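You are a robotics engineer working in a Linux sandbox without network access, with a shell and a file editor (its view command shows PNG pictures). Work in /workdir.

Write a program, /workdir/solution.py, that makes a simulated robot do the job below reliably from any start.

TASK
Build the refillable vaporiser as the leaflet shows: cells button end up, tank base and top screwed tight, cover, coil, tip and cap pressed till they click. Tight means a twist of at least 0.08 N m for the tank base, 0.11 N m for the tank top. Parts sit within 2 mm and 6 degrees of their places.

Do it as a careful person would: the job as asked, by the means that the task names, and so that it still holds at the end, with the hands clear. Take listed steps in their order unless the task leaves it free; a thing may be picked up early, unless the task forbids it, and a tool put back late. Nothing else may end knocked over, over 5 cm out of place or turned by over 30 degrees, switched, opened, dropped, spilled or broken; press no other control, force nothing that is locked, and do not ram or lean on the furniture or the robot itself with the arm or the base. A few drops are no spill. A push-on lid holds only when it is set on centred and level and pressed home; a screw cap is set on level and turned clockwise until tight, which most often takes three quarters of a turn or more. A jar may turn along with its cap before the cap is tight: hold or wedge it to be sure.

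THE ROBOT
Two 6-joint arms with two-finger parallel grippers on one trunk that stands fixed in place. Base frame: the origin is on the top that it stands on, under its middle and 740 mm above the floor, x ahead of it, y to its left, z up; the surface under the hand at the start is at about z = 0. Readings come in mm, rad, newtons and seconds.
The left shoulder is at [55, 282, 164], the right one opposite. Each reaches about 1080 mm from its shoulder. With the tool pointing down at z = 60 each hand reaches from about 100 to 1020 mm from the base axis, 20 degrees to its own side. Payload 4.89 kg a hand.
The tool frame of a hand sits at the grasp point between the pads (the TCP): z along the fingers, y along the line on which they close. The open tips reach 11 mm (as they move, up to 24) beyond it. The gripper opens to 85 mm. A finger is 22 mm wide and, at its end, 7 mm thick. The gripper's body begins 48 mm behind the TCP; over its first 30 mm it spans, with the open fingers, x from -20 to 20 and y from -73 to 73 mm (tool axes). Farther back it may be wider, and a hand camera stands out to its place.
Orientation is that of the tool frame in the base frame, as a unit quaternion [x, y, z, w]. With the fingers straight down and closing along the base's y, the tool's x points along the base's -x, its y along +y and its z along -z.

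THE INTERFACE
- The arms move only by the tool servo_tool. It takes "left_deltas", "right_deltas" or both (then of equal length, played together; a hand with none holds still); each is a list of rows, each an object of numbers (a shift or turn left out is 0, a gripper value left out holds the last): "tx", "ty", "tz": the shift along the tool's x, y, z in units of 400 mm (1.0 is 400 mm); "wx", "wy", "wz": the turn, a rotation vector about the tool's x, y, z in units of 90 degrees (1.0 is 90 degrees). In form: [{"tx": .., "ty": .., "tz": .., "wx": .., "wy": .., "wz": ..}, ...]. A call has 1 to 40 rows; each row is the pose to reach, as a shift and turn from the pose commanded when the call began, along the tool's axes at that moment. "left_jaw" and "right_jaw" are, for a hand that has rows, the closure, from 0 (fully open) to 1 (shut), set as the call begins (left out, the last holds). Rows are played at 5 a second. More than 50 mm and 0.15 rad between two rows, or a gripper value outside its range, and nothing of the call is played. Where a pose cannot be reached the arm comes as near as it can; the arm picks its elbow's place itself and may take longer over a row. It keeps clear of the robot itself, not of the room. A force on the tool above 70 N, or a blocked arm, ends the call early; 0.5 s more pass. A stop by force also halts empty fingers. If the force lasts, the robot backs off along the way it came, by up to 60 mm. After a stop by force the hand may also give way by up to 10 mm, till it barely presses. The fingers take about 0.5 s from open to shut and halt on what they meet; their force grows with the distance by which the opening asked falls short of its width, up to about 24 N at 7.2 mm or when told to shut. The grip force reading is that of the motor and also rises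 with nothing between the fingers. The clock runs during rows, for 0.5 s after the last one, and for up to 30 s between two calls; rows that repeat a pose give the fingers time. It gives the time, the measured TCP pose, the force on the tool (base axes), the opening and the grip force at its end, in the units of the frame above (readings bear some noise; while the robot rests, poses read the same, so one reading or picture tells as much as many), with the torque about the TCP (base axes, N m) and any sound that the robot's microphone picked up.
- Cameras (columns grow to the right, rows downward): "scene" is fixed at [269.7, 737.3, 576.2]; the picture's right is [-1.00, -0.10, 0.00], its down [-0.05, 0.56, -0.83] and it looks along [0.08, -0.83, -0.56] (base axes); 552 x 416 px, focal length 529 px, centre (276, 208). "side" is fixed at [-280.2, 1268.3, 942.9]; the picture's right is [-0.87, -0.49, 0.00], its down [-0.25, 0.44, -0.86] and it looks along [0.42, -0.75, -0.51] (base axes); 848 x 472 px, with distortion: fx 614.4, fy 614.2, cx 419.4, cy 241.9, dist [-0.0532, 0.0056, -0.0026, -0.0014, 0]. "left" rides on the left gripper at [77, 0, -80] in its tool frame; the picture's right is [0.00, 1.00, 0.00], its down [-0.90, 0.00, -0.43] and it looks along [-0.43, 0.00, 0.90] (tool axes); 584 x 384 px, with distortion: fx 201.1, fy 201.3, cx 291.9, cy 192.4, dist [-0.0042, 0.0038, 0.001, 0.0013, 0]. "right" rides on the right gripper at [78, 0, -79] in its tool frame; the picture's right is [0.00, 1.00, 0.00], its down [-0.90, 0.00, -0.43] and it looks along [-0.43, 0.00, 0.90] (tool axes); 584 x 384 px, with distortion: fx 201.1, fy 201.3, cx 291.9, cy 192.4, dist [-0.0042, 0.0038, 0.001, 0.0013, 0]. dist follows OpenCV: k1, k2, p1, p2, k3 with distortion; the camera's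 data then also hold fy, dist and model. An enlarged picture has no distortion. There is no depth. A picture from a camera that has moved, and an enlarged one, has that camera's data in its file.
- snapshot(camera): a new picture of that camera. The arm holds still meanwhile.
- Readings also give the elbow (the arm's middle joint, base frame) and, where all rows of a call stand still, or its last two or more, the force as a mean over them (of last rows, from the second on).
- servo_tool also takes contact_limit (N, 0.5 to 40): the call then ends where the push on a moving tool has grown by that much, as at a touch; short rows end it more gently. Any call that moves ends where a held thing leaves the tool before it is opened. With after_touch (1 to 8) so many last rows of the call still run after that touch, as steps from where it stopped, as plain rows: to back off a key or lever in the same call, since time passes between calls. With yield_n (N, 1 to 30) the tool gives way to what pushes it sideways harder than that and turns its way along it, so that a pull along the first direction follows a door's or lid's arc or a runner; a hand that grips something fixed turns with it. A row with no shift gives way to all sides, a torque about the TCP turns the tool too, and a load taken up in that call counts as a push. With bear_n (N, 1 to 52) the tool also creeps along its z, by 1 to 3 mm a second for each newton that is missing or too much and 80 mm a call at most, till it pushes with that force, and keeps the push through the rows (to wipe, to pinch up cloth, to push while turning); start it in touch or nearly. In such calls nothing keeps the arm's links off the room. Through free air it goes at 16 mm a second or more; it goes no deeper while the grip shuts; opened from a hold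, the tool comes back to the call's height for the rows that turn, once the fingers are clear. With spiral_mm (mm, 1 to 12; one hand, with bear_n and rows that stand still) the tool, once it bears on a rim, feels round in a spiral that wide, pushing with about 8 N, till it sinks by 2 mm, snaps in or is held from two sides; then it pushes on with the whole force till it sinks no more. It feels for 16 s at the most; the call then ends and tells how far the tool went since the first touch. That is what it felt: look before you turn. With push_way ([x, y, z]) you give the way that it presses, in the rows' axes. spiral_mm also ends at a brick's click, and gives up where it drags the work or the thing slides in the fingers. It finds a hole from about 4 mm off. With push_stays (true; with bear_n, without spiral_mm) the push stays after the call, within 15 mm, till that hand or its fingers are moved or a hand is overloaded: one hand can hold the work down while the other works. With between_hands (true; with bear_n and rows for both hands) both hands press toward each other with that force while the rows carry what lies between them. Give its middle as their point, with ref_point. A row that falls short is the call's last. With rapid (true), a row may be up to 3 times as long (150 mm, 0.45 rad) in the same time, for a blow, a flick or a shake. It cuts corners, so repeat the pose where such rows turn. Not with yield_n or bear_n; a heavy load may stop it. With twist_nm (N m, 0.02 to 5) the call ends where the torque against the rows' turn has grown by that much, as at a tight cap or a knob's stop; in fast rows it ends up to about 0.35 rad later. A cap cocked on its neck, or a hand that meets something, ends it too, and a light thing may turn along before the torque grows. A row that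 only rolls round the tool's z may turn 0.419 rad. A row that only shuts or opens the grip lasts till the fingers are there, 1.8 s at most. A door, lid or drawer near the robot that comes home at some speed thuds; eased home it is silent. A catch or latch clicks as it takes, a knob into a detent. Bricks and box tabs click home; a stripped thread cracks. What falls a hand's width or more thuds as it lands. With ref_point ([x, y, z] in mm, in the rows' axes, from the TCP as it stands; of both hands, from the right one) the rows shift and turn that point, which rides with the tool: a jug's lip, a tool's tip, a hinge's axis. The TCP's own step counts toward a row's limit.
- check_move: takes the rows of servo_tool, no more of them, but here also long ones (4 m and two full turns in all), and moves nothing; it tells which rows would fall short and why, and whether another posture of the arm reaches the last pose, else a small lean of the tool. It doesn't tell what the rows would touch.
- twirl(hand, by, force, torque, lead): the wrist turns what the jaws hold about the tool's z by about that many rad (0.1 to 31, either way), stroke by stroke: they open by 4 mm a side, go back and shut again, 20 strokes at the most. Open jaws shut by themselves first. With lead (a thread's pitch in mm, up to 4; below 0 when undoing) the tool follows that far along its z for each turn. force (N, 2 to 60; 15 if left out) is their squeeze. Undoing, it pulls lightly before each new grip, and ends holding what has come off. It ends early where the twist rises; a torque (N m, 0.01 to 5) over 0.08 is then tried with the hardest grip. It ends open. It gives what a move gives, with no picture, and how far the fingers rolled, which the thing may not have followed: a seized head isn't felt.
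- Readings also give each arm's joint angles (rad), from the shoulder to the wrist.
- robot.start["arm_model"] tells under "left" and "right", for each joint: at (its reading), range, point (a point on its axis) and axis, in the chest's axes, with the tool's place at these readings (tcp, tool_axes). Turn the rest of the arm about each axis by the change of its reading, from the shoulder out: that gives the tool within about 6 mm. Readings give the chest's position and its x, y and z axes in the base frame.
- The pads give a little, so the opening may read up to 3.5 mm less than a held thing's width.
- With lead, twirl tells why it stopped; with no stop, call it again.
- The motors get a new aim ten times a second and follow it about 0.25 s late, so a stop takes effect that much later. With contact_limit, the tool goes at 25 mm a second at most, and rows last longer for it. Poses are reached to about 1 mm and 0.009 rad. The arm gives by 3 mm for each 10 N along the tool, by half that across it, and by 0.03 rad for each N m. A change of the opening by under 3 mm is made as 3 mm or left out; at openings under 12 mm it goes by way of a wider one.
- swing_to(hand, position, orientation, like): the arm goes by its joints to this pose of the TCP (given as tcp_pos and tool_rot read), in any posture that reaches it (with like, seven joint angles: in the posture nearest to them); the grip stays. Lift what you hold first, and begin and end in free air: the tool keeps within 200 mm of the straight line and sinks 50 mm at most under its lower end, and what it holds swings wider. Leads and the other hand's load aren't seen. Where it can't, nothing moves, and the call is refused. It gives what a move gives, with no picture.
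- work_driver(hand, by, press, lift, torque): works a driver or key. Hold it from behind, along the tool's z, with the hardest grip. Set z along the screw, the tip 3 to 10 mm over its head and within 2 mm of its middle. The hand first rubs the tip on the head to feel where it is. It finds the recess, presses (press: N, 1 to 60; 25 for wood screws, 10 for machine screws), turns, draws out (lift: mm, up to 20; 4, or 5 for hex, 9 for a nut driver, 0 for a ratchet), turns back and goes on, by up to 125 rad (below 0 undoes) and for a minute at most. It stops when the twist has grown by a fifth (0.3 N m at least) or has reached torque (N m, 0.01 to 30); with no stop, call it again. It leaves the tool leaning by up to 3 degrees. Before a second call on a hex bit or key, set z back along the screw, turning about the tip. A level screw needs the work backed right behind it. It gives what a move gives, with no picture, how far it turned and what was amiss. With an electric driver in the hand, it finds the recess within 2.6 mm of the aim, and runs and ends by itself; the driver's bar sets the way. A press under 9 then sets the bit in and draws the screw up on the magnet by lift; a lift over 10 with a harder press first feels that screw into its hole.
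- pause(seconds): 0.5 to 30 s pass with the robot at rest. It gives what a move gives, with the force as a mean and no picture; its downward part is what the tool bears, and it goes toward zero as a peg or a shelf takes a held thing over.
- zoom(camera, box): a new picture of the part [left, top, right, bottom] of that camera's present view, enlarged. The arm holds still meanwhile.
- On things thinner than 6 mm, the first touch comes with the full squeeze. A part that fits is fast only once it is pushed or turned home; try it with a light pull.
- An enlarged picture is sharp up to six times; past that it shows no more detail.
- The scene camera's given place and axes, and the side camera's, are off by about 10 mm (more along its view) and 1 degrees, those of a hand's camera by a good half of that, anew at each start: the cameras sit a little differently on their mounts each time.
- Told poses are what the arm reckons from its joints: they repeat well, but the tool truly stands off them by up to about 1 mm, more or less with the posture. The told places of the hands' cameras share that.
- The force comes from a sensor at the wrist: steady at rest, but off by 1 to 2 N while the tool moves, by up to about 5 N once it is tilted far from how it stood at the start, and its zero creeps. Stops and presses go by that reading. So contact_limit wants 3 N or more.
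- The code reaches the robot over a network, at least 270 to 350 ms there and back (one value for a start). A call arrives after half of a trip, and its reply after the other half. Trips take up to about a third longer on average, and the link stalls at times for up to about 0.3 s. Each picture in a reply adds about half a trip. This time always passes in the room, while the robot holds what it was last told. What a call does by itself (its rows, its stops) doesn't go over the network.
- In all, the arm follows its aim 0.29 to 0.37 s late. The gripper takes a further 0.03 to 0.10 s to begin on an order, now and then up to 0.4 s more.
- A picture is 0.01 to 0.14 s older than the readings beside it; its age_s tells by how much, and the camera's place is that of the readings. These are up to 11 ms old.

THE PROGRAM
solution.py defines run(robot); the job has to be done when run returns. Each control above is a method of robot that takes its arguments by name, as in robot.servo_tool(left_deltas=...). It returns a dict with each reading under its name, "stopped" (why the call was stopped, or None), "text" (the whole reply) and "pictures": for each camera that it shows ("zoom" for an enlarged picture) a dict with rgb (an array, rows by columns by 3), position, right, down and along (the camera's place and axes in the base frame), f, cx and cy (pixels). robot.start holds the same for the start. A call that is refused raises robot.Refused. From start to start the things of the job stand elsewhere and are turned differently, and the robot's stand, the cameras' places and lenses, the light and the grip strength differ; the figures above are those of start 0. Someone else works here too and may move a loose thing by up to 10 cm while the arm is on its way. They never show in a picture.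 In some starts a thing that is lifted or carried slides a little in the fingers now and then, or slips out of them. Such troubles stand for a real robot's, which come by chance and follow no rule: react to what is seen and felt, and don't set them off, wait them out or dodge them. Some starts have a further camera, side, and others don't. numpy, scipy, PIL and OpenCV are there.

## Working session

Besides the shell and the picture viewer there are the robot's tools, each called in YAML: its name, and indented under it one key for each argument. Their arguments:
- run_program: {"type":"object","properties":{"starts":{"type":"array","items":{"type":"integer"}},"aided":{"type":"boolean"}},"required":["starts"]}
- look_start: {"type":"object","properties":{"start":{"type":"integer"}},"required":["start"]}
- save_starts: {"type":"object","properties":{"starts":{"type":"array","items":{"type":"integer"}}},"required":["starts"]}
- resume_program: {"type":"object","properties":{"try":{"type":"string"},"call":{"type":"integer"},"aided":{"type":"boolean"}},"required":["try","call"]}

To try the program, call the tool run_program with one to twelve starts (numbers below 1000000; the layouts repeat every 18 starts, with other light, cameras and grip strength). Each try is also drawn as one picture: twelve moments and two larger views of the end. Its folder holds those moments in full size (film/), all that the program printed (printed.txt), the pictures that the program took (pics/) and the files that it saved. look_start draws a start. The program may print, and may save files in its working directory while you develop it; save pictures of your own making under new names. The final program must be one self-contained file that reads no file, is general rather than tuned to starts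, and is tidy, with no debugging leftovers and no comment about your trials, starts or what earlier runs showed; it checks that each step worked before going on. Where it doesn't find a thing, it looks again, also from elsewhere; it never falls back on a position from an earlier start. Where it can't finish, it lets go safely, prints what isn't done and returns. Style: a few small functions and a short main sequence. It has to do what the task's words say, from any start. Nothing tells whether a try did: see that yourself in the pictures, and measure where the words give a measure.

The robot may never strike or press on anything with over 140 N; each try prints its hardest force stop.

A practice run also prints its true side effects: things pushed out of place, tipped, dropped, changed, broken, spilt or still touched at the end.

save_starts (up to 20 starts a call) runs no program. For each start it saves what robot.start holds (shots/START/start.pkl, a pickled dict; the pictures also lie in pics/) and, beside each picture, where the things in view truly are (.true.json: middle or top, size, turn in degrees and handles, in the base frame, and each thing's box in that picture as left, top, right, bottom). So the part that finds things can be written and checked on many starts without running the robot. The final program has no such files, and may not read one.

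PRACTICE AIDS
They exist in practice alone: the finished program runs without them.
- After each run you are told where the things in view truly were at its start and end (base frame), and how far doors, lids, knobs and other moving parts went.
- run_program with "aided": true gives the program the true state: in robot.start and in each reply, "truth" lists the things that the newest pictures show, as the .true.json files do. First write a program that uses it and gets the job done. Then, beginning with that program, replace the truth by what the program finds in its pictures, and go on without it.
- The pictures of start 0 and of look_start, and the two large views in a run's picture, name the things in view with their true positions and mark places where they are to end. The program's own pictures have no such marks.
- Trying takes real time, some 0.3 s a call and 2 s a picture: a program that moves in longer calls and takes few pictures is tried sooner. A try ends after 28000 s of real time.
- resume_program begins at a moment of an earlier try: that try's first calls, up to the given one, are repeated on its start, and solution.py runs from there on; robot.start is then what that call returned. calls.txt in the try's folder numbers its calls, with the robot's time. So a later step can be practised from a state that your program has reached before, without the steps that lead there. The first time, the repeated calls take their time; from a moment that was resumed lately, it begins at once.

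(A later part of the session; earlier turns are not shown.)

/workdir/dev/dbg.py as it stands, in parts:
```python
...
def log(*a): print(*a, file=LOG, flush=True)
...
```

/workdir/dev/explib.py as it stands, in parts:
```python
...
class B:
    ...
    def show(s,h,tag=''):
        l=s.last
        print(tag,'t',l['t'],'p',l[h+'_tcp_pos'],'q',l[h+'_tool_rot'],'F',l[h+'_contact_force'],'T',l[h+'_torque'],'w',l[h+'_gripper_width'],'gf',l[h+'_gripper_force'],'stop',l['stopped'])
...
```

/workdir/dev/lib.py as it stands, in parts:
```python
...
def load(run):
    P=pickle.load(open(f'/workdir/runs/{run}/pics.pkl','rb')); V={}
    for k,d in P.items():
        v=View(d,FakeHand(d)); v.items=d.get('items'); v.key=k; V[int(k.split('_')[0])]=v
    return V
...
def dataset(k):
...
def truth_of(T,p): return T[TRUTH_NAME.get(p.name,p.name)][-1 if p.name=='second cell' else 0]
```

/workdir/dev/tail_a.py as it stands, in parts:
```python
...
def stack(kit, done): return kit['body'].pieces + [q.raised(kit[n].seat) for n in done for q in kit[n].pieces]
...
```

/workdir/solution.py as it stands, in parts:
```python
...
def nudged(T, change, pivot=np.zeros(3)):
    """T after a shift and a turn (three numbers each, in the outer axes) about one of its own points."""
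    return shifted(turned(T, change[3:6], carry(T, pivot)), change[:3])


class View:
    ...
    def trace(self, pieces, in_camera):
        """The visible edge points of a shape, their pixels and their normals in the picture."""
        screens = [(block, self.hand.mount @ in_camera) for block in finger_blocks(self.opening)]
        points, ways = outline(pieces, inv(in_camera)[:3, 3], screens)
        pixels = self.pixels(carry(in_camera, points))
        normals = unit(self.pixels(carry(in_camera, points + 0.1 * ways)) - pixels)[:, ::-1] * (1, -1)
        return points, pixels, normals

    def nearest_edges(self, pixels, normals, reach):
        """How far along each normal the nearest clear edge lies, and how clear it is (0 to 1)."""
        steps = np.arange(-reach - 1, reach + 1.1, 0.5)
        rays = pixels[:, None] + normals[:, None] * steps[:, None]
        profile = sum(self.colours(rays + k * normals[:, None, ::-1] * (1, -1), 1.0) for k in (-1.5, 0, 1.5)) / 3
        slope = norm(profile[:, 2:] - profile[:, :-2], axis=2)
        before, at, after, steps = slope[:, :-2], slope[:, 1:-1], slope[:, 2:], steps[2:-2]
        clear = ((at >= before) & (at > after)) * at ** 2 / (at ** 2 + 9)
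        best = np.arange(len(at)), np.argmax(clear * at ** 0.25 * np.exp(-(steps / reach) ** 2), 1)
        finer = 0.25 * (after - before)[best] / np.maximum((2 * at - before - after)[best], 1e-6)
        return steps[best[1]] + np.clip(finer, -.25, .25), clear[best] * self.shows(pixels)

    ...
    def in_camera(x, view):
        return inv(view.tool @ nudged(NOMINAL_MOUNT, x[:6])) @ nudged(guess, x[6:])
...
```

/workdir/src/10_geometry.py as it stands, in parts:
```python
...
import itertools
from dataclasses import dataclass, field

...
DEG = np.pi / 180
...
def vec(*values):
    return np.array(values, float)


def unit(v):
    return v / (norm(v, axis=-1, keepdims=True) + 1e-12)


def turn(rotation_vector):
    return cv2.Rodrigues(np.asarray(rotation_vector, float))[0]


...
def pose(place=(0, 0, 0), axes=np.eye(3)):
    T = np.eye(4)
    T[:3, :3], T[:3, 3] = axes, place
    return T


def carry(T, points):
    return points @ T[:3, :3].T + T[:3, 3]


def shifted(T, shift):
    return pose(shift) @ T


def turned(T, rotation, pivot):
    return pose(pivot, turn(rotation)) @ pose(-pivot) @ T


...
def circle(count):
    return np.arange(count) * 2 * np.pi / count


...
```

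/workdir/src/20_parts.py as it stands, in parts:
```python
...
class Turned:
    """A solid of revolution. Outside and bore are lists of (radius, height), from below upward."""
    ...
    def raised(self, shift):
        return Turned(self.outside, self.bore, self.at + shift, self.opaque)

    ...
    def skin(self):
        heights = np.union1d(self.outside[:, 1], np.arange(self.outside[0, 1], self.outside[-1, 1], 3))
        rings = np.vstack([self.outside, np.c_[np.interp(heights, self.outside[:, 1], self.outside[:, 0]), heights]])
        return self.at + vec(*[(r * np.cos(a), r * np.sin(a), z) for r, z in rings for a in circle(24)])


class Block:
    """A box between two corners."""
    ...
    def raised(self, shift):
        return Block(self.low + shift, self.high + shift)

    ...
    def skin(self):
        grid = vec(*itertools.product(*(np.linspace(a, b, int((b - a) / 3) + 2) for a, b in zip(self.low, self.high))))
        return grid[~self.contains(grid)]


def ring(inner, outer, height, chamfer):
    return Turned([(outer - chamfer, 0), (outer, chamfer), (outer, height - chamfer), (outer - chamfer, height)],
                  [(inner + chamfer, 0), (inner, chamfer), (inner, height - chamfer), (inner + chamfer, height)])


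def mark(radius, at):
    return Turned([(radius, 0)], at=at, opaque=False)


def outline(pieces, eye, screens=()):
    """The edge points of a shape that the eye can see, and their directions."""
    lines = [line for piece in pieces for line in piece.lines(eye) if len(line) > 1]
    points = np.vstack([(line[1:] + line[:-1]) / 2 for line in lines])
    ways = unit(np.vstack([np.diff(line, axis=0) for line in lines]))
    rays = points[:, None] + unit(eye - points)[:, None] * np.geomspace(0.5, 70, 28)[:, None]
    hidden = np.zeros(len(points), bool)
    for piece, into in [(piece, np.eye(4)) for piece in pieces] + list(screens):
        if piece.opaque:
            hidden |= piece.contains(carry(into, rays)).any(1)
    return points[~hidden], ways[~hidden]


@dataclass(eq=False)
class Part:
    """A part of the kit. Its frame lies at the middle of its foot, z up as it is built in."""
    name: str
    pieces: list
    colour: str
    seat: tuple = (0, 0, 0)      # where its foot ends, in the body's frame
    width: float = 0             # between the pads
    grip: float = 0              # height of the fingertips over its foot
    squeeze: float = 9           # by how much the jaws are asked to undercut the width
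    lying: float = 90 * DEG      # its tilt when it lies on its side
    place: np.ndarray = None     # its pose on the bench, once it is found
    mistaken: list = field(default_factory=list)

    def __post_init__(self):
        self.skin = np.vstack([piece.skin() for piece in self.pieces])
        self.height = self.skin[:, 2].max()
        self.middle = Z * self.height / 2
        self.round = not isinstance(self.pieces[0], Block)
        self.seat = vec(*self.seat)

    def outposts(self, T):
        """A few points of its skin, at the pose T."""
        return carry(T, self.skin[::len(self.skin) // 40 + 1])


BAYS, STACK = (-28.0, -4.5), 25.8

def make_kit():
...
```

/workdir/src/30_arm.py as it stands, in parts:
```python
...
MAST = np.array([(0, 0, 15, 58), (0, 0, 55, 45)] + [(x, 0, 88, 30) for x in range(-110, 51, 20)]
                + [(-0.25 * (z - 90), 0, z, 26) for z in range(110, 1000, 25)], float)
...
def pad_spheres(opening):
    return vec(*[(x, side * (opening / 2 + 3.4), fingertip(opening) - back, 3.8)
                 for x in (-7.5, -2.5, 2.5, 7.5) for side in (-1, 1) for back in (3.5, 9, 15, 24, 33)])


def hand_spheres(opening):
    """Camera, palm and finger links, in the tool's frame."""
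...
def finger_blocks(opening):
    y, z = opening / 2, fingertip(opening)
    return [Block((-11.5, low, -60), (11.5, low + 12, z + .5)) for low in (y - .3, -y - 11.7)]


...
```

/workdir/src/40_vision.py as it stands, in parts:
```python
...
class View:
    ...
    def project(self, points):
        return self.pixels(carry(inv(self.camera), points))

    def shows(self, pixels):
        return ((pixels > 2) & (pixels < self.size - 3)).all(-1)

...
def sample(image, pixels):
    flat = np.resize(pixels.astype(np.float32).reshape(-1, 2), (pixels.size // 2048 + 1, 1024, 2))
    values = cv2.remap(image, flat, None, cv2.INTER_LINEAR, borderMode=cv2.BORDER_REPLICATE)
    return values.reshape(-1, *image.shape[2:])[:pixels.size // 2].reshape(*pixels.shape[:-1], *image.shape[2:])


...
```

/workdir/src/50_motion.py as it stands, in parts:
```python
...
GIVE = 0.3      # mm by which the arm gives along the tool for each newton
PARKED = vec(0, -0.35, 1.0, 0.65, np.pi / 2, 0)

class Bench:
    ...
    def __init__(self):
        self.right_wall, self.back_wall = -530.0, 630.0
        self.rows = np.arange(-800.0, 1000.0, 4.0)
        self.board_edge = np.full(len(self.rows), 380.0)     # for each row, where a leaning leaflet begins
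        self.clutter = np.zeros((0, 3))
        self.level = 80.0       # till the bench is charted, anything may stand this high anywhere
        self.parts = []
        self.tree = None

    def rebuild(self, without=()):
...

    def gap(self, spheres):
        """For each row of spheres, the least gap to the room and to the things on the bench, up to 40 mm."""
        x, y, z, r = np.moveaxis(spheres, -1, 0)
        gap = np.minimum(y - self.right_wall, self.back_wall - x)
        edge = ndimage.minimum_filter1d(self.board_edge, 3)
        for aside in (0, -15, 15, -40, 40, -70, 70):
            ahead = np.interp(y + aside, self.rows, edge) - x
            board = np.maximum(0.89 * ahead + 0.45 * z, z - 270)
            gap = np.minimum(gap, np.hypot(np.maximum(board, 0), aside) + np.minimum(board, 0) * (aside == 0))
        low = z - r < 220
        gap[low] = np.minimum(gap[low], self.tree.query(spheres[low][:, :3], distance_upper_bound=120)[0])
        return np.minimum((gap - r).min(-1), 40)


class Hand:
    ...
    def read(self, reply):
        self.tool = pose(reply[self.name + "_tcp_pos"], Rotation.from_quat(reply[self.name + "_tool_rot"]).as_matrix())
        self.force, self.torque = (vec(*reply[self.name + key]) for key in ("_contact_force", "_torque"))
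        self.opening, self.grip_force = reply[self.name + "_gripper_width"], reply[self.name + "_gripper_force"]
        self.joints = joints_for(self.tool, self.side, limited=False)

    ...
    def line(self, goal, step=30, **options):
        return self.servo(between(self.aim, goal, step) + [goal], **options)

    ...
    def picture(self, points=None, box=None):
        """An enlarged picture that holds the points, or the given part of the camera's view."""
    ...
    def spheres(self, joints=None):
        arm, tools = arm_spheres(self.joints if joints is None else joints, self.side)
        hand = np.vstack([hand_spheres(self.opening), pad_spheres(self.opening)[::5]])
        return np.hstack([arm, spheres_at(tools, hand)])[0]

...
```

View /workdir/pics/m.png

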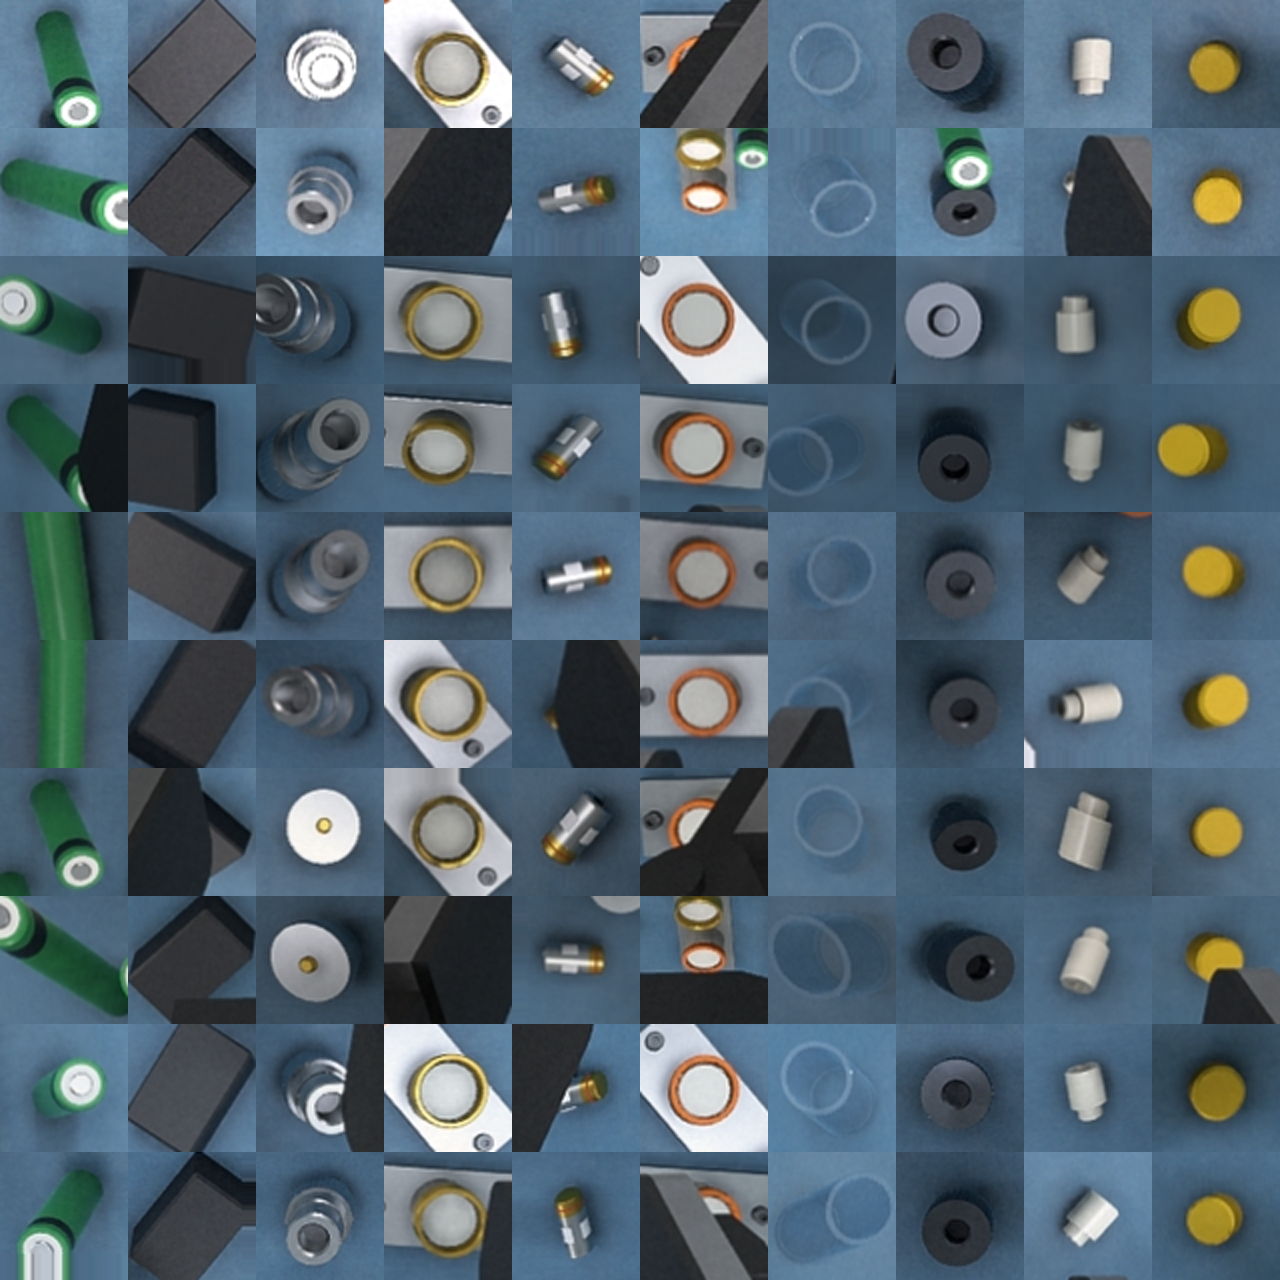

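```bash
cd /workdir; cat > dev/col.py <<'E'
exec(open('/workdir/dev/lib.py').read())
kit={p.name:p for p in make_kit()}
def feat(rgb):
    l=np.log(rgb+10.); return np.stack([l[...,0]-l[...,2], l[...,1]-(l[...,0]+l[...,2])/2],-1)
def hs(rgb):
    h=cv2.cvtColor(np.float32(rgb).reshape(1,-1,3),cv2.COLOR_RGB2HSV)[0]; return h
G=vec(*[(x,y,0) for x in range(60,380,6) for y in range(-330,330,6)])
spots={'first cell':[(0,0,30),(0,0,20)],'cover':[(0,0,15),(5,5,15)],'tank base':[(9*np.cos(a),9*np.sin(a),30) for a in circle(6)],'air ring':[(14*np.cos(a),14*np.sin(a),7) for a in circle(8)],'seal ring':[(13*np.cos(a),13*np.sin(a),3.6) for a in circle(8)],'tank top':[(10*np.cos(a),10*np.sin(a),24) for a in circle(6)],'drip tip':[(0,0,11)],'dust cap':[(0,0,14)],'body':[(-16,0,30)]}
acc={}
for k in range(18):
    b,L,R,V,T=dataset(k); L.mount=np.load(f'/workdir/dev/mount{k}.npy')[0]; tabs=[]; spread=[]
    for v in V['survey']:
        im=cv2.GaussianBlur(np.float32(v.rgb),(0,0),1); px=v.project(G); px=px[v.shows(px)]
        if len(px)<200: continue
        c=sample(im,px); f=feat(c); ok=f[:,0]<-.25
        if ok.sum()<200: continue
        tabs.append(np.median(c[ok],0)); spread.append(np.percentile(f[ok],[2,50,98],axis=0))
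        for n,P in spots.items():
            p=kit[n]; t=truth_of(T,p); P=vec(*P)-p.middle
            q=v.project(vec(*t['centre'])+(P@turn(t['yaw']*DEG*Z).T if n=='body' else P))
            if t['tilt']>10 and n!='drip tip': continue
            if v.shows(q).all() and q[:,1].max()+v.size[1]*(v.centre[1]<100)<470: acc.setdefault(n,[]).extend(np.c_[hs(sample(im,q)),feat(sample(im,q))][:,[0,1,3,4]].tolist()); acc.setdefault(n+' L',[]).extend((sample(im,q).max(1)/tabs[-1].max()).tolist())
    s=np.array(spread); print(k,np.median(tabs,0).round(),'f',np.median(s,0).T.ravel(),'tile range',s[:,1].min(0),s[:,1].max(0))
for n,a in acc.items():
    a=np.array(a)
    if a.ndim>1 and n in('body',): a[:,0]=(a[:,0]+180)%360-180
    print(n,np.percentile(a,[3,20,50,80,97],axis=0).T.round(2).tolist())
E
python3 dev/col.py
```

```text
0 [ 72. 100. 129.] f [-0.57 -0.53 -0.41  0.01  0.03  0.05] tile range [-0.58  0.02] [-0.48  0.04]
1 [ 88. 123. 151.] f [-0.58 -0.51 -0.41  0.04  0.06  0.08] tile range [-0.56  0.05] [-0.48  0.08]
2 [ 81. 110. 140.] f [-0.56 -0.49 -0.37  0.01  0.03  0.05] tile range [-0.54  0.02] [-0.44  0.05]
3 [ 93. 122. 148.] f [-0.52 -0.45 -0.35  0.02  0.04  0.06] tile range [-0.48  0.03] [-0.39  0.05]
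4 [ 78. 119. 161.] f [-0.7  -0.64 -0.32  0.01  0.05  0.07] tile range [-0.67  0.04] [-0.6   0.07]
5 [ 81. 111. 140.] f [-0.58 -0.5  -0.38  0.01  0.03  0.06] tile range [-0.54  0.03] [-0.46  0.05]
6 [ 67.  94. 116.] f [-0.56 -0.5  -0.37  0.03  0.05  0.07] tile range [-0.53  0.04] [-0.46  0.07]
7 [ 73. 102. 126.] f [-0.56 -0.5  -0.38  0.04  0.07  0.08] tile range [-0.54  0.05] [-0.47  0.08]
8 [ 70.  99. 120.] f [-0.54 -0.49 -0.35  0.03  0.06  0.08] tile range [-0.53  0.05] [-0.45  0.07]
9 [ 71.  99. 123.] f [-0.52 -0.47 -0.37  0.02  0.04  0.06] tile range [-0.51  0.03] [-0.45  0.06]
10 [ 84. 119. 153.] f [-0.61 -0.55 -0.37  0.02  0.05  0.07] tile range [-0.59  0.04] [-0.5   0.07]
11 [ 74. 102. 125.] f [-0.52 -0.45 -0.37  0.03  0.04  0.06] tile range [-0.49  0.04] [-0.41  0.06]
12 [ 69.  93. 117.] f [-0.56 -0.49 -0.36  0.01  0.03  0.06] tile range [-0.53  0.03] [-0.46  0.05]
13 [ 80. 108. 141.] f [-0.6  -0.52 -0.36 -0.01  0.02  0.04] tile range [-0.56  0.01] [-0.48  0.04]
14 [ 81. 114. 145.] f [-0.6  -0.54 -0.36  0.01  0.04  0.06] tile range [-0.58  0.04] [-0.51  0.06]
15 [ 64.  92. 117.] f [-0.58 -0.52 -0.36  0.02  0.05  0.08] tile range [-0.56  0.03] [-0.48  0.06]
16 [ 86. 121. 151.] f [-0.58 -0.51 -0.42  0.02  0.05  0.07] tile range [-0.54  0.04] [-0.46  0.06]
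17 [ 66.  90. 113.] f [-0.59 -0.51 -0.35  0.01  0.04  0.06] tile range [-0.55  0.03] [-0.46  0.05]
first cell [[142.84, 146.08, 149.65, 155.0, 181.03], [0.1, 0.56, 0.64, 0.67, 0.71], [-0.66, -0.55, -0.49, -0.42, -0.07], [0.02, 0.46, 0.6, 0.63, 0.66]]
first cell L [0.42, 0.51, 0.56, 0.68, 1.46]
cover [[207.59, 214.34, 221.01, 231.05, 256.46], [0.04, 0.09, 0.12, 0.14, 0.24], [-0.24, -0.13, -0.11, -0.08, -0.03], [-0.04, -0.03, -0.02, -0.01, 0.01]]
cover L [0.38, 0.45, 0.49, 0.57, 0.64]
body [[-145.2, -4.03, -1.94, 1.12, 1.94], [0.17, 0.59, 0.68, 0.88, 0.95], [-0.17, 0.79, 0.89, 1.15, 1.49], [-0.66, -0.58, -0.48, -0.43, -0.01]]
body L [0.2, 0.37, 0.62, 0.92, 1.27]
drip tip [[28.79, 37.63, 78.67, 187.02, 201.27], [0.01, 0.03, 0.04, 0.06, 0.11], [-0.11, -0.02, 0.02, 0.05, 0.07], [-0.0, 0.0, 0.01, 0.02, 0.04]]
drip tip L [0.66, 1.27, 1.51, 1.59, 1.63]
dust cap [[45.43, 46.08, 47.36, 48.91, 51.7], [0.68, 0.7, 0.75, 0.78, 0.8], [1.02, 1.11, 1.24, 1.36, 1.43], [0.38, 0.41, 0.46, 0.51, 0.54]]
dust cap L [1.14, 1.3, 1.42, 1.54, 1.58]
tank base [[191.58, 203.97, 210.42, 216.97, 236.53], [0.0, 0.07, 0.12, 0.16, 0.27], [-0.29, -0.16, -0.11, -0.07, -0.0], [-0.03, -0.01, 0.0, 0.01, 0.03]]
tank base L [0.56, 0.81, 0.99, 1.34, 1.86]
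tank top [[206.8, 213.79, 217.76, 221.47, 228.12], [0.13, 0.15, 0.19, 0.23, 0.3], [-0.33, -0.22, -0.19, -0.14, -0.12], [-0.04, -0.03, -0.02, -0.01, 0.02]]
tank top L [0.34, 0.41, 0.62, 0.82, 1.31]
air ring [[39.97, 43.06, 46.19, 55.11, 183.49], [0.07, 0.19, 0.37, 0.45, 0.53], [-0.08, 0.19, 0.41, 0.54, 0.68], [0.02, 0.07, 0.12, 0.17, 0.21]]
air ring L [0.58, 0.8, 1.09, 1.32, 1.55]
seal ring [[10.73, 19.23, 21.15, 22.49, 192.92], [0.06, 0.35, 0.5, 0.6, 0.66], [0.04, 0.41, 0.63, 0.82, 0.95], [-0.08, -0.06, -0.04, -0.02, 0.01]]
seal ring L [0.77, 1.07, 1.22, 1.32, 1.45]
```

```bash
cd /workdir; python3 - <<'E'
s=open('src/20_parts.py').read()
a=s.index('def outline(')
s=s[:a]+'''def outline(pieces, eye, screens=()):
    """The edge points of a shape that the eye can see, and their directions."""
    lines = [line for piece in pieces for line in piece.lines(eye) if len(line) > 1]
    points = np.vstack([(line[1:] + line[:-1]) / 2 for line in lines])
    ways = unit(np.vstack([np.diff(line, axis=0) for line in lines]))
    rays = points[:, None] + unit(eye - points)[:, None] * np.geomspace(0.5, 70, 28)[:, None]
    hidden = np.zeros(len(points), bool)
    for piece, into in [(piece, np.eye(4)) for piece in pieces] + list(screens):
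        if piece.opaque:
            hidden |= piece.contains(carry(into, rays)).any(1)
    return points[~hidden], ways[~hidden]


@dataclass(eq=False)
class Part:
    """A part of the kit. Its frame lies at the middle of its foot, z up as it is built in."""
    name: str
    pieces: list
    colour: str
    seat: tuple = (0, 0, 0)         # where its foot ends, in the body's frame
    width: float = 0                # between the pads
    grip: float = 0                 # height of the fingertips over its foot
    squeeze: float = 9              # by how much the jaws are asked to undercut the width
    slack: float = 3                # how far over its seat it may rest once it has entered
    tamp: float = 0                 # the jaws' opening for pressing it down
    clicks: bool = False
    twist: float = 0                # N m to screw it to
    tilts: tuple = (0, 90, 180)     # degrees, at which it can rest on the bench
    post: float = 0                 # height of the post that it is stored on
    patches: tuple = ()             # (colour, block) where it has another colour
    place: np.ndarray = None        # its pose on the bench, once it is found
    mistaken: list = field(default_factory=list)

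    def __post_init__(self):
        self.skin = np.vstack([piece.skin() for piece in self.pieces])
        self.height = self.skin[:, 2].max()
        self.middle = Z * self.height / 2
        self.size = norm(self.skin - self.middle, axis=1).max()
        self.round = not isinstance(self.pieces[0], Block)
        self.seat = vec(*self.seat)

    def absorb(self, part):
        self.pieces = self.pieces + [piece.raised(part.seat) for piece in part.pieces]
        self.__post_init__()

    def contains(self, points):
        return np.any([piece.contains(points) for piece in self.pieces], 0)

    def outposts(self, T):
        """A few points of its skin, at the pose T."""
        return carry(T, self.skin[::len(self.skin) // 40 + 1])

    def resting(self, spot, axes, level=0.0):
        """Its pose with these axes and its middle over the spot."""
        T = pose(vec(*spot[:2], 0) - axes @ self.middle, axes)
        return shifted(T, (level - carry(T, self.skin)[:, 2].min()) * Z)

    def rests(self, spot):
        """The ways in which it may rest at a spot."""
        ways = [(0, 0, self.post)] * (self.post > 0)
        for tilt in self.tilts:
            count = 1 if self.round and tilt % 180 == 0 else 12 if self.size < 30 else 24
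            ways += [(yaw, tilt * DEG, 0) for yaw in circle(count)]
        return [self.resting(spot, turn(yaw * Z) @ turn(tilt * (Y if self.round else X)), level) for yaw, tilt, level in ways]

    def looks(self, eye):
        """Points at which the eye should see each of its colours, and points just beside it."""
        toward = unit(self.middle - eye)
        across = unit(np.cross(toward, vec(.3, .5, .1)))
        steps = np.linspace(-1.25, 1.25, 27) * self.size
        plane = self.middle + steps[:, None, None] * across + steps[:, None] * np.cross(toward, across)
        rays = plane[:, :, None] + unit(plane - eye)[:, :, None] * np.linspace(-self.size, self.size, 44)[:, None]
        inside = self.contains(rays)
        hit = inside.any(2)
        points = rays[hit][np.arange(hit.sum()), inside[hit].argmax(1)]
        colours = np.full(len(points), self.colour, object)
        for colour, block in self.patches:
            colours[block.contains(points)] = colour
        groups = {colour: points[colours == colour] for colour in set(colours) - {None}}
        beside = ndimage.binary_dilation(hit, iterations=2) & ~ndimage.binary_dilation(hit)
        return {colour: group for colour, group in groups.items() if len(group) > 3}, plane[beside]


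def band(colour, low, high):
    return colour, Block((-50, -50, low), (50, 50, high))


BAYS, STACK = (-28.0, -4.5), 25.8


def make_kit():
    """The body, and the other parts in the leaflet's order."""
    body = [Block((-42, -16, 0), (9, 16, 60)), Block((9.6, -16, 0), (42, 16, 76)),
            mark(11, (STACK, 0, 76)), mark(5.1, (STACK, 0, 76))] + [mark(10.5, (x, 0, 60)) for x in BAYS]
    cell = [Turned([(8.3, 0), (9, .7), (9, 53.5), (9, 59.5), (9, 63.2), (8.3, 64), (7, 64), (4, 64), (4, 65)])]
    cover = [Block((-25.4, -16, 0), (25.4, 16, 15.4))] + [mark(10, (x, 0, 0)) for x in (-12, 12)]
    base = [Turned([(3.5, 0), (3.5, 4.5), (15, 4.5), (15, 14), (14.5, 14.5), (12.5, 14.5), (12.5, 21.1), (11.4, 21.5),
                    (11.4, 29.6), (10.5, 30.5)], [(0, 19), (6.2, 19), (6.2, 29.4), (7.3, 30.5)])]
    coil = [Turned([(5.2, 0), (6, .8), (6, 3.3), (6, 4.3), (6, 7), (6, 26), (5.1, 27)], [(0, 20), (3.1, 20), (3.1, 27)])]
    tube = [Turned([(14, 0), (14, 26)], [(11.6, 0), (11.6, 26)], opaque=False)]
    top = [Turned([(9, 0), (9, 8.5), (11.4, 8.5), (11.4, 12), (15, 12), (15, 23.4), (14.4, 24)],
                  [(7.2, 0), (6.2, 1), (6.2, 9), (0, 9), (0, 17), (5.2, 17), (5.2, 22.9), (6.3, 24)])]
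    tip = [Turned([(4.3, 0), (5, .7), (5, 6), (7.5, 6), (7.5, 21.2), (6.7, 22)], [(2.6, 0), (2.6, 21.1), (3.5, 22)])]
    cap = [Turned([(10.25, 0), (10.25, 12.6), (8.8, 14)], [(7.8, 0), (7.8, 12), (0, 12)])]
    cells = [Part(name, cell, "green", (x, 0, 6.3), 18, 55, patches=[band("grey", 53.5, 59.5), band(None, 62, 66)])
             for name, x in zip(("first cell", "second cell"), BAYS)]
    return [
        Part("body", body, "red", tilts=(0,), patches=[(None, Block((9, -50, -1), (50, 50, 200))), band(None, 60, 200)]),
        *cells,
        Part("cover", cover, "grey", (-16.5, 0, 60), 32, 4, slack=4, clicks=True),
        Part("tank base", base, "grey", (STACK, 0, 71.5), 25, 15.5, slack=6, twist=.15, tilts=(0, 21, 103, 180),
             patches=[band("yellow", -1, 4.4)]),
        Part("air ring", [ring(12.8, 15.3, 7, .5)], "yellow", (STACK, 0, 86), 30.6, 1.2, tamp=26.5, tilts=(0,), post=14),
        Part("coil", coil, "yellow", (STACK, 0, 92), 12, 13, slack=4, clicks=True, patches=[band("grey", 7, 28)]),
        Part("seal ring", [ring(11.6, 14.4, 3.6, .9)], "orange", (STACK, 0, 93), 28.8, 0, squeeze=1.5, slack=4,
             tamp=24.5, tilts=(0,), post=14),
        Part("tube", tube, "glass", (STACK, 0, 96.6), 28, 12, tamp=20, tilts=(0, 90), patches=[band("table", -1, 25)]),
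        Part("tank top", top, "grey", (STACK, 0, 111), 30, 13, slack=7, twist=.17),
        Part("drip tip", tip, "grey", (STACK, 0, 129), 15, 9, slack=4, clicks=True),
        Part("dust cap", cap, "yellow", (STACK, 0, 140), 20.5, 3, squeeze=2.5, slack=6, clicks=True)]


'''
open('src/20_parts.py','w').write(s)
E
cat > src/40_vision.py <<'E'
# ------------------------------------------------------------------ pictures

LENS_LEAN = 25.5 * DEG
NOMINAL_MOUNT = pose((77, 0, -80), turn(-LENS_LEAN * Y) @ turn(np.pi / 2 * Z))
HUES = {"red": (-29, 11), "orange": (-4, 9), "yellow": (18, 11), "green": (125, 28)}     # degrees: middle, half width


def ramp(value, nothing, all_of_it):
    return np.clip((value - nothing) / (all_of_it - nothing), 0, 1)


def sample(image, pixels):
    flat = np.resize(pixels.astype(np.float32).reshape(-1, 2), (pixels.size // 2048 + 1, 1024, 2))
    values = cv2.remap(image, flat, None, cv2.INTER_LINEAR, borderMode=cv2.BORDER_REPLICATE)
    return values.reshape(-1, *image.shape[2:])[:pixels.size // 2].reshape(*pixels.shape[:-1], *image.shape[2:])


def tints(rgb):
    """How warm, how green and how light each pixel is. The first two don't change with the exposure."""
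    red, green, blue = np.moveaxis(np.log(cv2.GaussianBlur(np.float32(rgb), (0, 0), 0.8) + 10), -1, 0)
    return red - blue, green - (red + blue) / 2, (red + green + blue) / 3


def colour_maps(rgb, table_tint, pixels_per_mm):
    """For each colour's name, how clearly each pixel shows it, from 0 to 1."""
    warm, green, light = tints(rgb)
    hue, vivid = np.arctan2(green, warm) / DEG, ramp(np.hypot(warm, green), .15, .3)
    maps = {name: vivid * ramp(abs(hue - middle), half + 3, half - 3) for name, (middle, half) in HUES.items()}
    table = ramp(warm / table_tint[0], .5, .7) * ramp(abs(green - table_tint[1]), .16, .1) * ramp(light, 3.4, 3.7)
    blurred = cv2.GaussianBlur(light, (0, 0), max(0.8, 0.5 * pixels_per_mm))
    window, fringe = (np.ones((int(mm * pixels_per_mm) | 1,) * 2, np.uint8) for mm in (7, 5))
    ridge = cv2.morphologyEx(blurred, cv2.MORPH_TOPHAT, window)
    glass = ramp(ridge, .025, .08) * (cv2.erode(table, fringe) > .3)
    return dict(maps, table=table, glass=glass, grey=np.clip(1 - table - sum(maps.values()), 0, 1))


class View:
    """A picture from a hand's camera, with the robot as it stood at that time."""

    def __init__(self, picture, hand):
        self.rgb, self.focal = np.asarray(picture["rgb"]), picture["f"]
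        self.centre = vec(picture["cx"], picture["cy"]) - 0.5
        self.hand, self.tool, self.opening = hand, hand.tool, hand.opening
        self.robot = np.vstack([hand.spheres(), hand.other.spheres(), MAST])
        self.size = vec(*self.rgb.shape[1::-1])
        self.blurs = {}

    @property
    def camera(self):
        return self.tool @ self.hand.mount

    @cached_property
    def maps(self):
        return colour_maps(self.rgb, self.hand.bench.tint, self.focal / max(self.camera[2, 3], 200))

    @cached_property
    def unscreened(self):
        """A coarse mask of the pixels in which the robot doesn't show."""
        grid = np.moveaxis(np.mgrid[0:self.size[1]:4, 0:self.size[0]:4][::-1], 0, -1)
        rays = unit(np.dstack([(grid - self.centre) / self.focal, np.ones(grid.shape[:2])]))
        middles, radii = carry(inv(self.camera), self.robot[:, :3]), self.robot[:, 3] + 3
        outside = norm(middles, axis=1) > radii + 5
        limits = np.sqrt(norm(middles[outside], axis=1) ** 2 - radii[outside] ** 2)
        return np.float32((rays @ middles[outside].T < limits).all(-1))

    def pixels(self, in_camera):
        return self.centre + self.focal * in_camera[..., :2] / np.maximum(in_camera[..., 2:], 1)

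    def project(self, points):
        return self.pixels(carry(inv(self.camera), points))

    def shows(self, pixels):
        return ((pixels > 1) & (pixels < self.size - 2)).all(-1)

    def shows_freely(self, pixels):
        return self.shows(pixels) & (sample(self.unscreened, pixels / 4) > .9)

    def colours(self, pixels, blur):
        if blur not in self.blurs:
            self.blurs[blur] = cv2.GaussianBlur(np.sqrt(self.rgb + np.float32(8)) * 20, (0, 0), blur)
        return sample(self.blurs[blur], pixels)

    def trace(self, pieces, in_camera):
        """The visible edge points of a shape, their pixels and their normals in the picture."""
        screens = [(block, self.hand.mount @ in_camera) for block in finger_blocks(self.opening)]
        points, ways = outline(pieces, inv(in_camera)[:3, 3], screens)
        pixels = self.pixels(carry(in_camera, points))
        normals = unit(self.pixels(carry(in_camera, points + 0.1 * ways)) - pixels)[:, ::-1] * (1, -1)
        return points, pixels, normals

    def nearest_edges(self, pixels, normals, reach):
        """How far along each normal the nearest clear edge lies, and how clear it is (0 to 1)."""
        steps = np.arange(-reach - 1, reach + 1.1, 0.5)
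        rays = pixels[:, None] + normals[:, None] * steps[:, None]
        profile = sum(self.colours(rays + k * normals[:, None, ::-1] * (1, -1), 1.0) for k in (-1.5, 0, 1.5)) / 3
        slope = norm(profile[:, 2:] - profile[:, :-2], axis=2)
        before, at, after, steps = slope[:, :-2], slope[:, 1:-1], slope[:, 2:], steps[2:-2]
        clear = ((at >= before) & (at > after)) * at ** 2 / (at ** 2 + 9)
        best = np.arange(len(at)), np.argmax(clear * at ** 0.25 * np.exp(-(steps / reach) ** 2), 1)
        finer = 0.25 * (after - before)[best] / np.maximum((2 * at - before - after)[best], 1e-6)
        return steps[best[1]] + np.clip(finer, -.25, .25), clear[best] * self.shows(pixels)


# ------------------------------------------------------------ fitting shapes

class Sight:
    """How a part at about a given pose should show in a view. It rates stacks of poses near that one, from 0 to 1."""

    def __init__(self, view, part, T):
        self.view, self.part, self.in_camera = view, part, inv(view.camera) @ T

    @cached_property
    def edges(self):
        points, _, normals = self.view.trace(self.part.pieces, self.in_camera)
        return [rows[::len(rows) // 130 + 1] for rows in (points, normals)]

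    @cached_property
    def looks(self):
        return self.part.looks(inv(self.in_camera)[:3, 3])

    def pixels(self, points, poses):
        poses = inv(self.view.camera) @ poses
        return self.view.pixels(points @ poses[:, :3, :3].transpose(0, 2, 1) + poses[:, None, :3, 3])

    def rate_edges(self, poses, grain):
        points, normals = self.edges
        if len(points) < 10:
            return np.zeros(len(poses))
        pixels = self.pixels(points, poses)
        blur = max(1.0, round(0.5 * grain * self.view.focal / norm(self.in_camera[:3, 3])))
        across, along = (norm(self.view.colours(pixels + way * blur, blur) - self.view.colours(pixels - way * blur, blur), axis=-1)
                         for way in (normals, normals[:, ::-1] * (1, -1)))
        return (np.maximum(across - along, 0) / (across + 6) * self.view.shows(pixels)).mean(1)

    def rate_colours(self, poses):
        def share(colour, points):
            return sample(self.view.maps[colour], self.pixels(points[::len(points) // 50 + 1], poses)).mean(1)
        groups, beside = self.looks
        if not groups or not len(beside):
            return np.zeros(len(poses))
        within = np.prod([share(*group) + .02 for group in groups.items()], 0) ** (1 / len(groups))
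        return within * (1 - share(self.part.colour, beside))


def around(T, pivot, reach, count, turns=(0,), axes=(X, Y)):
    """A stack of poses near T: shifted within reach along two axes, and turned about the third."""
    steps = np.linspace(-reach, reach, count)
    shifts = np.zeros((count * count, 4, 4))
    shifts[:, :3, 3] = vec(*itertools.product(steps, steps)) @ vec(*axes)
    return np.vstack([turned(T, angle * np.cross(*axes), carry(T, pivot)) + shifts for angle in turns])


def search(views, part, T, reach, turning=0.0):
    """The pose near T, on the same level, at which the part's edges and colours fit best, and its rating."""
    sights = [Sight(view, part, T) for view in views]
    while reach > 0.4:
        poses = around(T, part.middle, reach, 7, np.unique(np.linspace(-turning, turning, 5)))
        ratings = np.mean([sight.rate_edges(poses, reach / 3) * sight.rate_colours(poses) for sight in sights], 0)
        T, reach, turning = poses[ratings.argmax()], reach / 2.5, turning / 2.5
    return T, ratings.max()


def nudged(T, change, pivot=np.zeros(3)):
    """T after a shift and a turn (three numbers each, in the outer axes) about one of its own points."""
    return shifted(turned(T, change[3:6], carry(T, pivot)), change[:3])


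def fit(views, part, guess, leeway, frame=np.eye(4)):
    """Lays the part's edges on those of the pictures, within a leeway of shift and turn along the frame's axes.
    Returns its pose, and the share of its edges that the pictures bear out."""
    def placed(x):
        return frame @ nudged(inv(frame) @ guess, x * leeway, part.middle)

    def misfit(x):
        rows, T = [x], placed(x)
        for view, points, edges, normals, clear in matches:
            miss = ((view.project(carry(T, points)) - edges) * normals).sum(1)
            rows.append(clear * miss / np.sqrt((1 + abs(miss)) * len(miss) / 150))
        return np.concatenate(rows)
    x = np.zeros(6)
    for reach in (6, 4, 2.5, 2):
        matches, borne = [], [[0]]
        for view in views:
            points, pixels, normals = view.trace(part.pieces, inv(view.camera) @ placed(x))
            if len(points) > 10:
                offsets, clear = view.nearest_edges(pixels, normals, reach)
                matches.append((view, points, pixels + normals * offsets[:, None], normals, clear))
                borne.append(clear * (abs(offsets) < 1.3))
        x = least_squares(misfit, x, max_nfev=8).x
    return placed(x), np.concatenate(borne).mean()


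def views_of(views, point, radius):
    """The views that show a ball round the point most nearly."""
    rim = point + radius * np.vstack([np.eye(3), -np.eye(3)])
    whole = [view for view in views if view.shows_freely(view.project(rim)).sum() >= 5]
    return sorted(whole, key=lambda view: norm(view.camera[:3, 3] - point))[:4]


def identify(views, part, spots, reach):
    """How the part rests near one of the spots, and the rating of that."""
    guesses = []
    for spot in spots:
        for T in part.rests(spot):
            if chosen := views_of(views, carry(T, part.middle), part.size / 2):
                poses = around(T, part.middle, reach, int(np.clip(reach * 14 / part.size, 7, 17)) | 1)
                ratings = np.mean([Sight(view, part, T).rate_colours(poses) for view in chosen], 0)
                guesses.append((ratings.max() * len(chosen) / (len(chosen) + .5), poses[ratings.argmax()], chosen))
    guesses.sort(key=lambda guess: -guess[0])
    found, tried = [(None, 0.0)], []
    for first, T, chosen in guesses:
        alike = sum(norm(T[:3, 3] - S[:3, 3]) < part.size and abs(T[2, 2] - S[2, 2]) < .01 for S in tried)
        if first > guesses[0][0] / 2 and alike < 2 and len(tried) < 12:
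            tried.append(T)
            upright = abs(T[2, 2]) > .99 and part.round
            T, rating = search(chosen, part, T, 3 + part.size / 12, 0 if upright else min(.3, 8 / part.size))
            doubts = sum(norm(T[:2, 3] - spot[:2]) < 20 for spot in part.mistaken)
            found.append((T, rating * 0.6 ** doubts * len(chosen) / (len(chosen) + .5)))
            TRIED.append(found[-1] + (first,))
    return max(found, key=lambda pair: pair[1])


TRIED = []
E
cat > src/45_chart.py <<'E'
# ------------------------------------------------------- charting the bench

def grid(step):
    """Points of the bench top, by x and y."""
    x, y = np.mgrid[-120:800:step, -760:640:step].astype(np.float32)
    return np.dstack([x, y, 0 * x])


def gather(views, colour, points):
    """For each view, how clearly it shows the colour at each point; NaN where it doesn't show the point."""
    shown = np.full((len(views), *points.shape[:-1]), np.nan, np.float32)
    for view, values in zip(views, shown):
        pixels = view.project(points)
        free = view.shows_freely(pixels)
        values[free] = sample(view.maps[colour], pixels[free])
    return shown


def table_tint(views):
    points = grid(10)[18:48, 45:105]
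    pixels = [(view, (seen := view.project(points))[view.shows_freely(seen)]) for view in views]
    return np.median(np.vstack([sample(np.dstack(tints(view.rgb)[:2]), at) for view, at in pixels]), 0)


def chart(bench, views):
    """Finds walls, leaflets and clutter: space is free where a view sees the table through it."""
    def blocked(points):
        return np.fmax.reduce(gather(views, "table", points)) < .5
    top = grid(4)
    table = ndimage.binary_opening(np.fmax.reduce(gather(views, "table", top)) > .5, np.ones((7, 7)))
    bench.back_wall = top[table.sum(1) > 10, 0, 0].max()
    bench.right_wall = top[0, table.sum(0) > 10, 1].min()
    far = top[top[:, 0, 0] > 330]
    board = np.all([blocked(far + height * vec(BOARD_SLOPE, 0, 1)) for height in (2, 15, 40, 80, 130, 180)], 0)
    board = ndimage.binary_opening(board, np.ones((1, 9)))
    bench.rows, bench.board_edge = far[0, :, 1], np.where(board, far[..., 0] - 3, 2000).min(0)
    near = (top[..., 0] < np.minimum(bench.board_edge, bench.back_wall) - 6) & (top[..., 1] > bench.right_wall + 6)
    footing = top[ndimage.binary_dilation(blocked(top + 2 * Z), iterations=3) & near]
    layers = [footing + height * Z for height in (2, 8, 14, 20, 28, 38, 50, 65, 80, 95, 110, 125)]
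    bench.clutter = np.vstack([layer[blocked(layer)] for layer in layers])


def likely_spots(views, part, others):
    """The places where the views agree on a patch of the part's colour that no other part accounts for."""
    points = grid(3)
    spread = min(part.size / 2.2, 12) / 3
    score = np.zeros(points.shape[:2], np.float32)
    for height in {part.height if part.colour == "glass" else 8, part.post + 3 if part.post else 8}:
        shown = gather(views, part.colour, points + height * Z)
        mean = np.nansum(shown, 0) / (np.isfinite(shown).sum(0) + .5)
        score = np.maximum(score, ndimage.gaussian_filter(mean, spread) - ndimage.gaussian_filter(mean, 2.5 * spread))
    peaks = (score == ndimage.maximum_filter(score, 7)) & (score > 0.01)
    spots = points[peaks][np.argsort(-score[peaks])]
    taken = cKDTree(np.vstack([carry(other.place, other.skin)[:, :2] for other in others] + [vec(0, 0)]))
    bench = views[0].hand.bench
    return [spot for spot in spots if taken.query(spot[:2])[0] > 8 and bench.holds(spot)][:8]
E
sed -i 's/^from dataclasses import dataclass, field/from dataclasses import dataclass, field\nfrom functools import cached_property/' src/10_geometry.py
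python3 - <<'E'
s=open('/workdir/src/50_motion.py').read()
s=s.replace("PARKED =","BOARD_SLOPE = 0.51\nPARKED =",1)
s=s.replace("        self.parts = []\n","        self.parts = []\n        self.tint = None\n")
s=s.replace('''    def gap(self, spheres):''','''    def holds(self, spot):
        return self.right_wall < spot[1] and spot[0] < min(self.back_wall, np.interp(spot[1], self.rows, self.board_edge)) - 8

    def gap(self, spheres):''')
s=s.replace("hand = np.vstack([hand_spheres(self.opening), pad_spheres(self.opening)[::5]])","hand = np.vstack([hand_spheres(self.opening), pad_spheres(self.opening)])")
open('/workdir/src/50_motion.py','w').write(s)
E
cat > dev/c2.py <<'E'
exec(open('/workdir/dev/lib.py').read())
import time
ims=[]
for k in map(int,sys.argv[1:]):
    b,L,R,V,T=dataset(k); L.mount=np.load(f'/workdir/dev/mount{k}.npy')[0]; S=V['survey']
    t0=time.time(); b.tint=table_tint(S); chart(b,S); a=T['air ring'][0]['centre']
    print(k,b.tint,b.back_wall-a[0],b.right_wall-a[1],len(b.clutter),round(time.time()-t0,1))
    im=np.full((460,700,3),255,np.uint8); P=lambda x,y:(int((640-y)/2),int((800-x)/2))
    for x,y,z in b.clutter: cv2.circle(im,P(x,y),1,cv2.applyColorMap(np.uint8([[z*2]]),cv2.COLORMAP_JET)[0,0].tolist(),-1)
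    for y,x in zip(b.rows,b.board_edge): cv2.circle(im,P(min(x,900),y),1,(0,0,0),-1)
    cv2.rectangle(im,P(b.back_wall,640),P(-200,b.right_wall),(0,160,0),1)
    for t in T.get('leaflet',[]):
        c=vec(*t['centre']); Rz=turn(t['yaw']*DEG*Z); q=[P(*(c+Rz@vec(u*210,v*96.5,0))[:2]) for u,v in((1,1),(1,-1),(-1,-1),(-1,1))]; cv2.polylines(im,[np.array(q)],1,(0,0,255))
    for n,ts in T.items():
        for t in ts: cv2.putText(im,n.split()[-1][:4],P(*t['centre'][:2]),0,.35,(255,0,255))
    ims.append(im)
cv2.imwrite('/workdir/pics/m.png',np.vstack([np.hstack(ims[i:i+2]) for i in range(0,len(ims),2)]))
E
python3 dev/c2.py 7 9 10 12
```

```text
7 [-0.5   0.07] 416.0 -467.0 84956 1.1
9 [-0.46  0.04] 414.0 -465.0 36127 0.9
10 [-0.54  0.05] 418.0 -469.0 49859 0.9
12 [-0.48  0.03] 414.0 -465.0 36376 0.9
```

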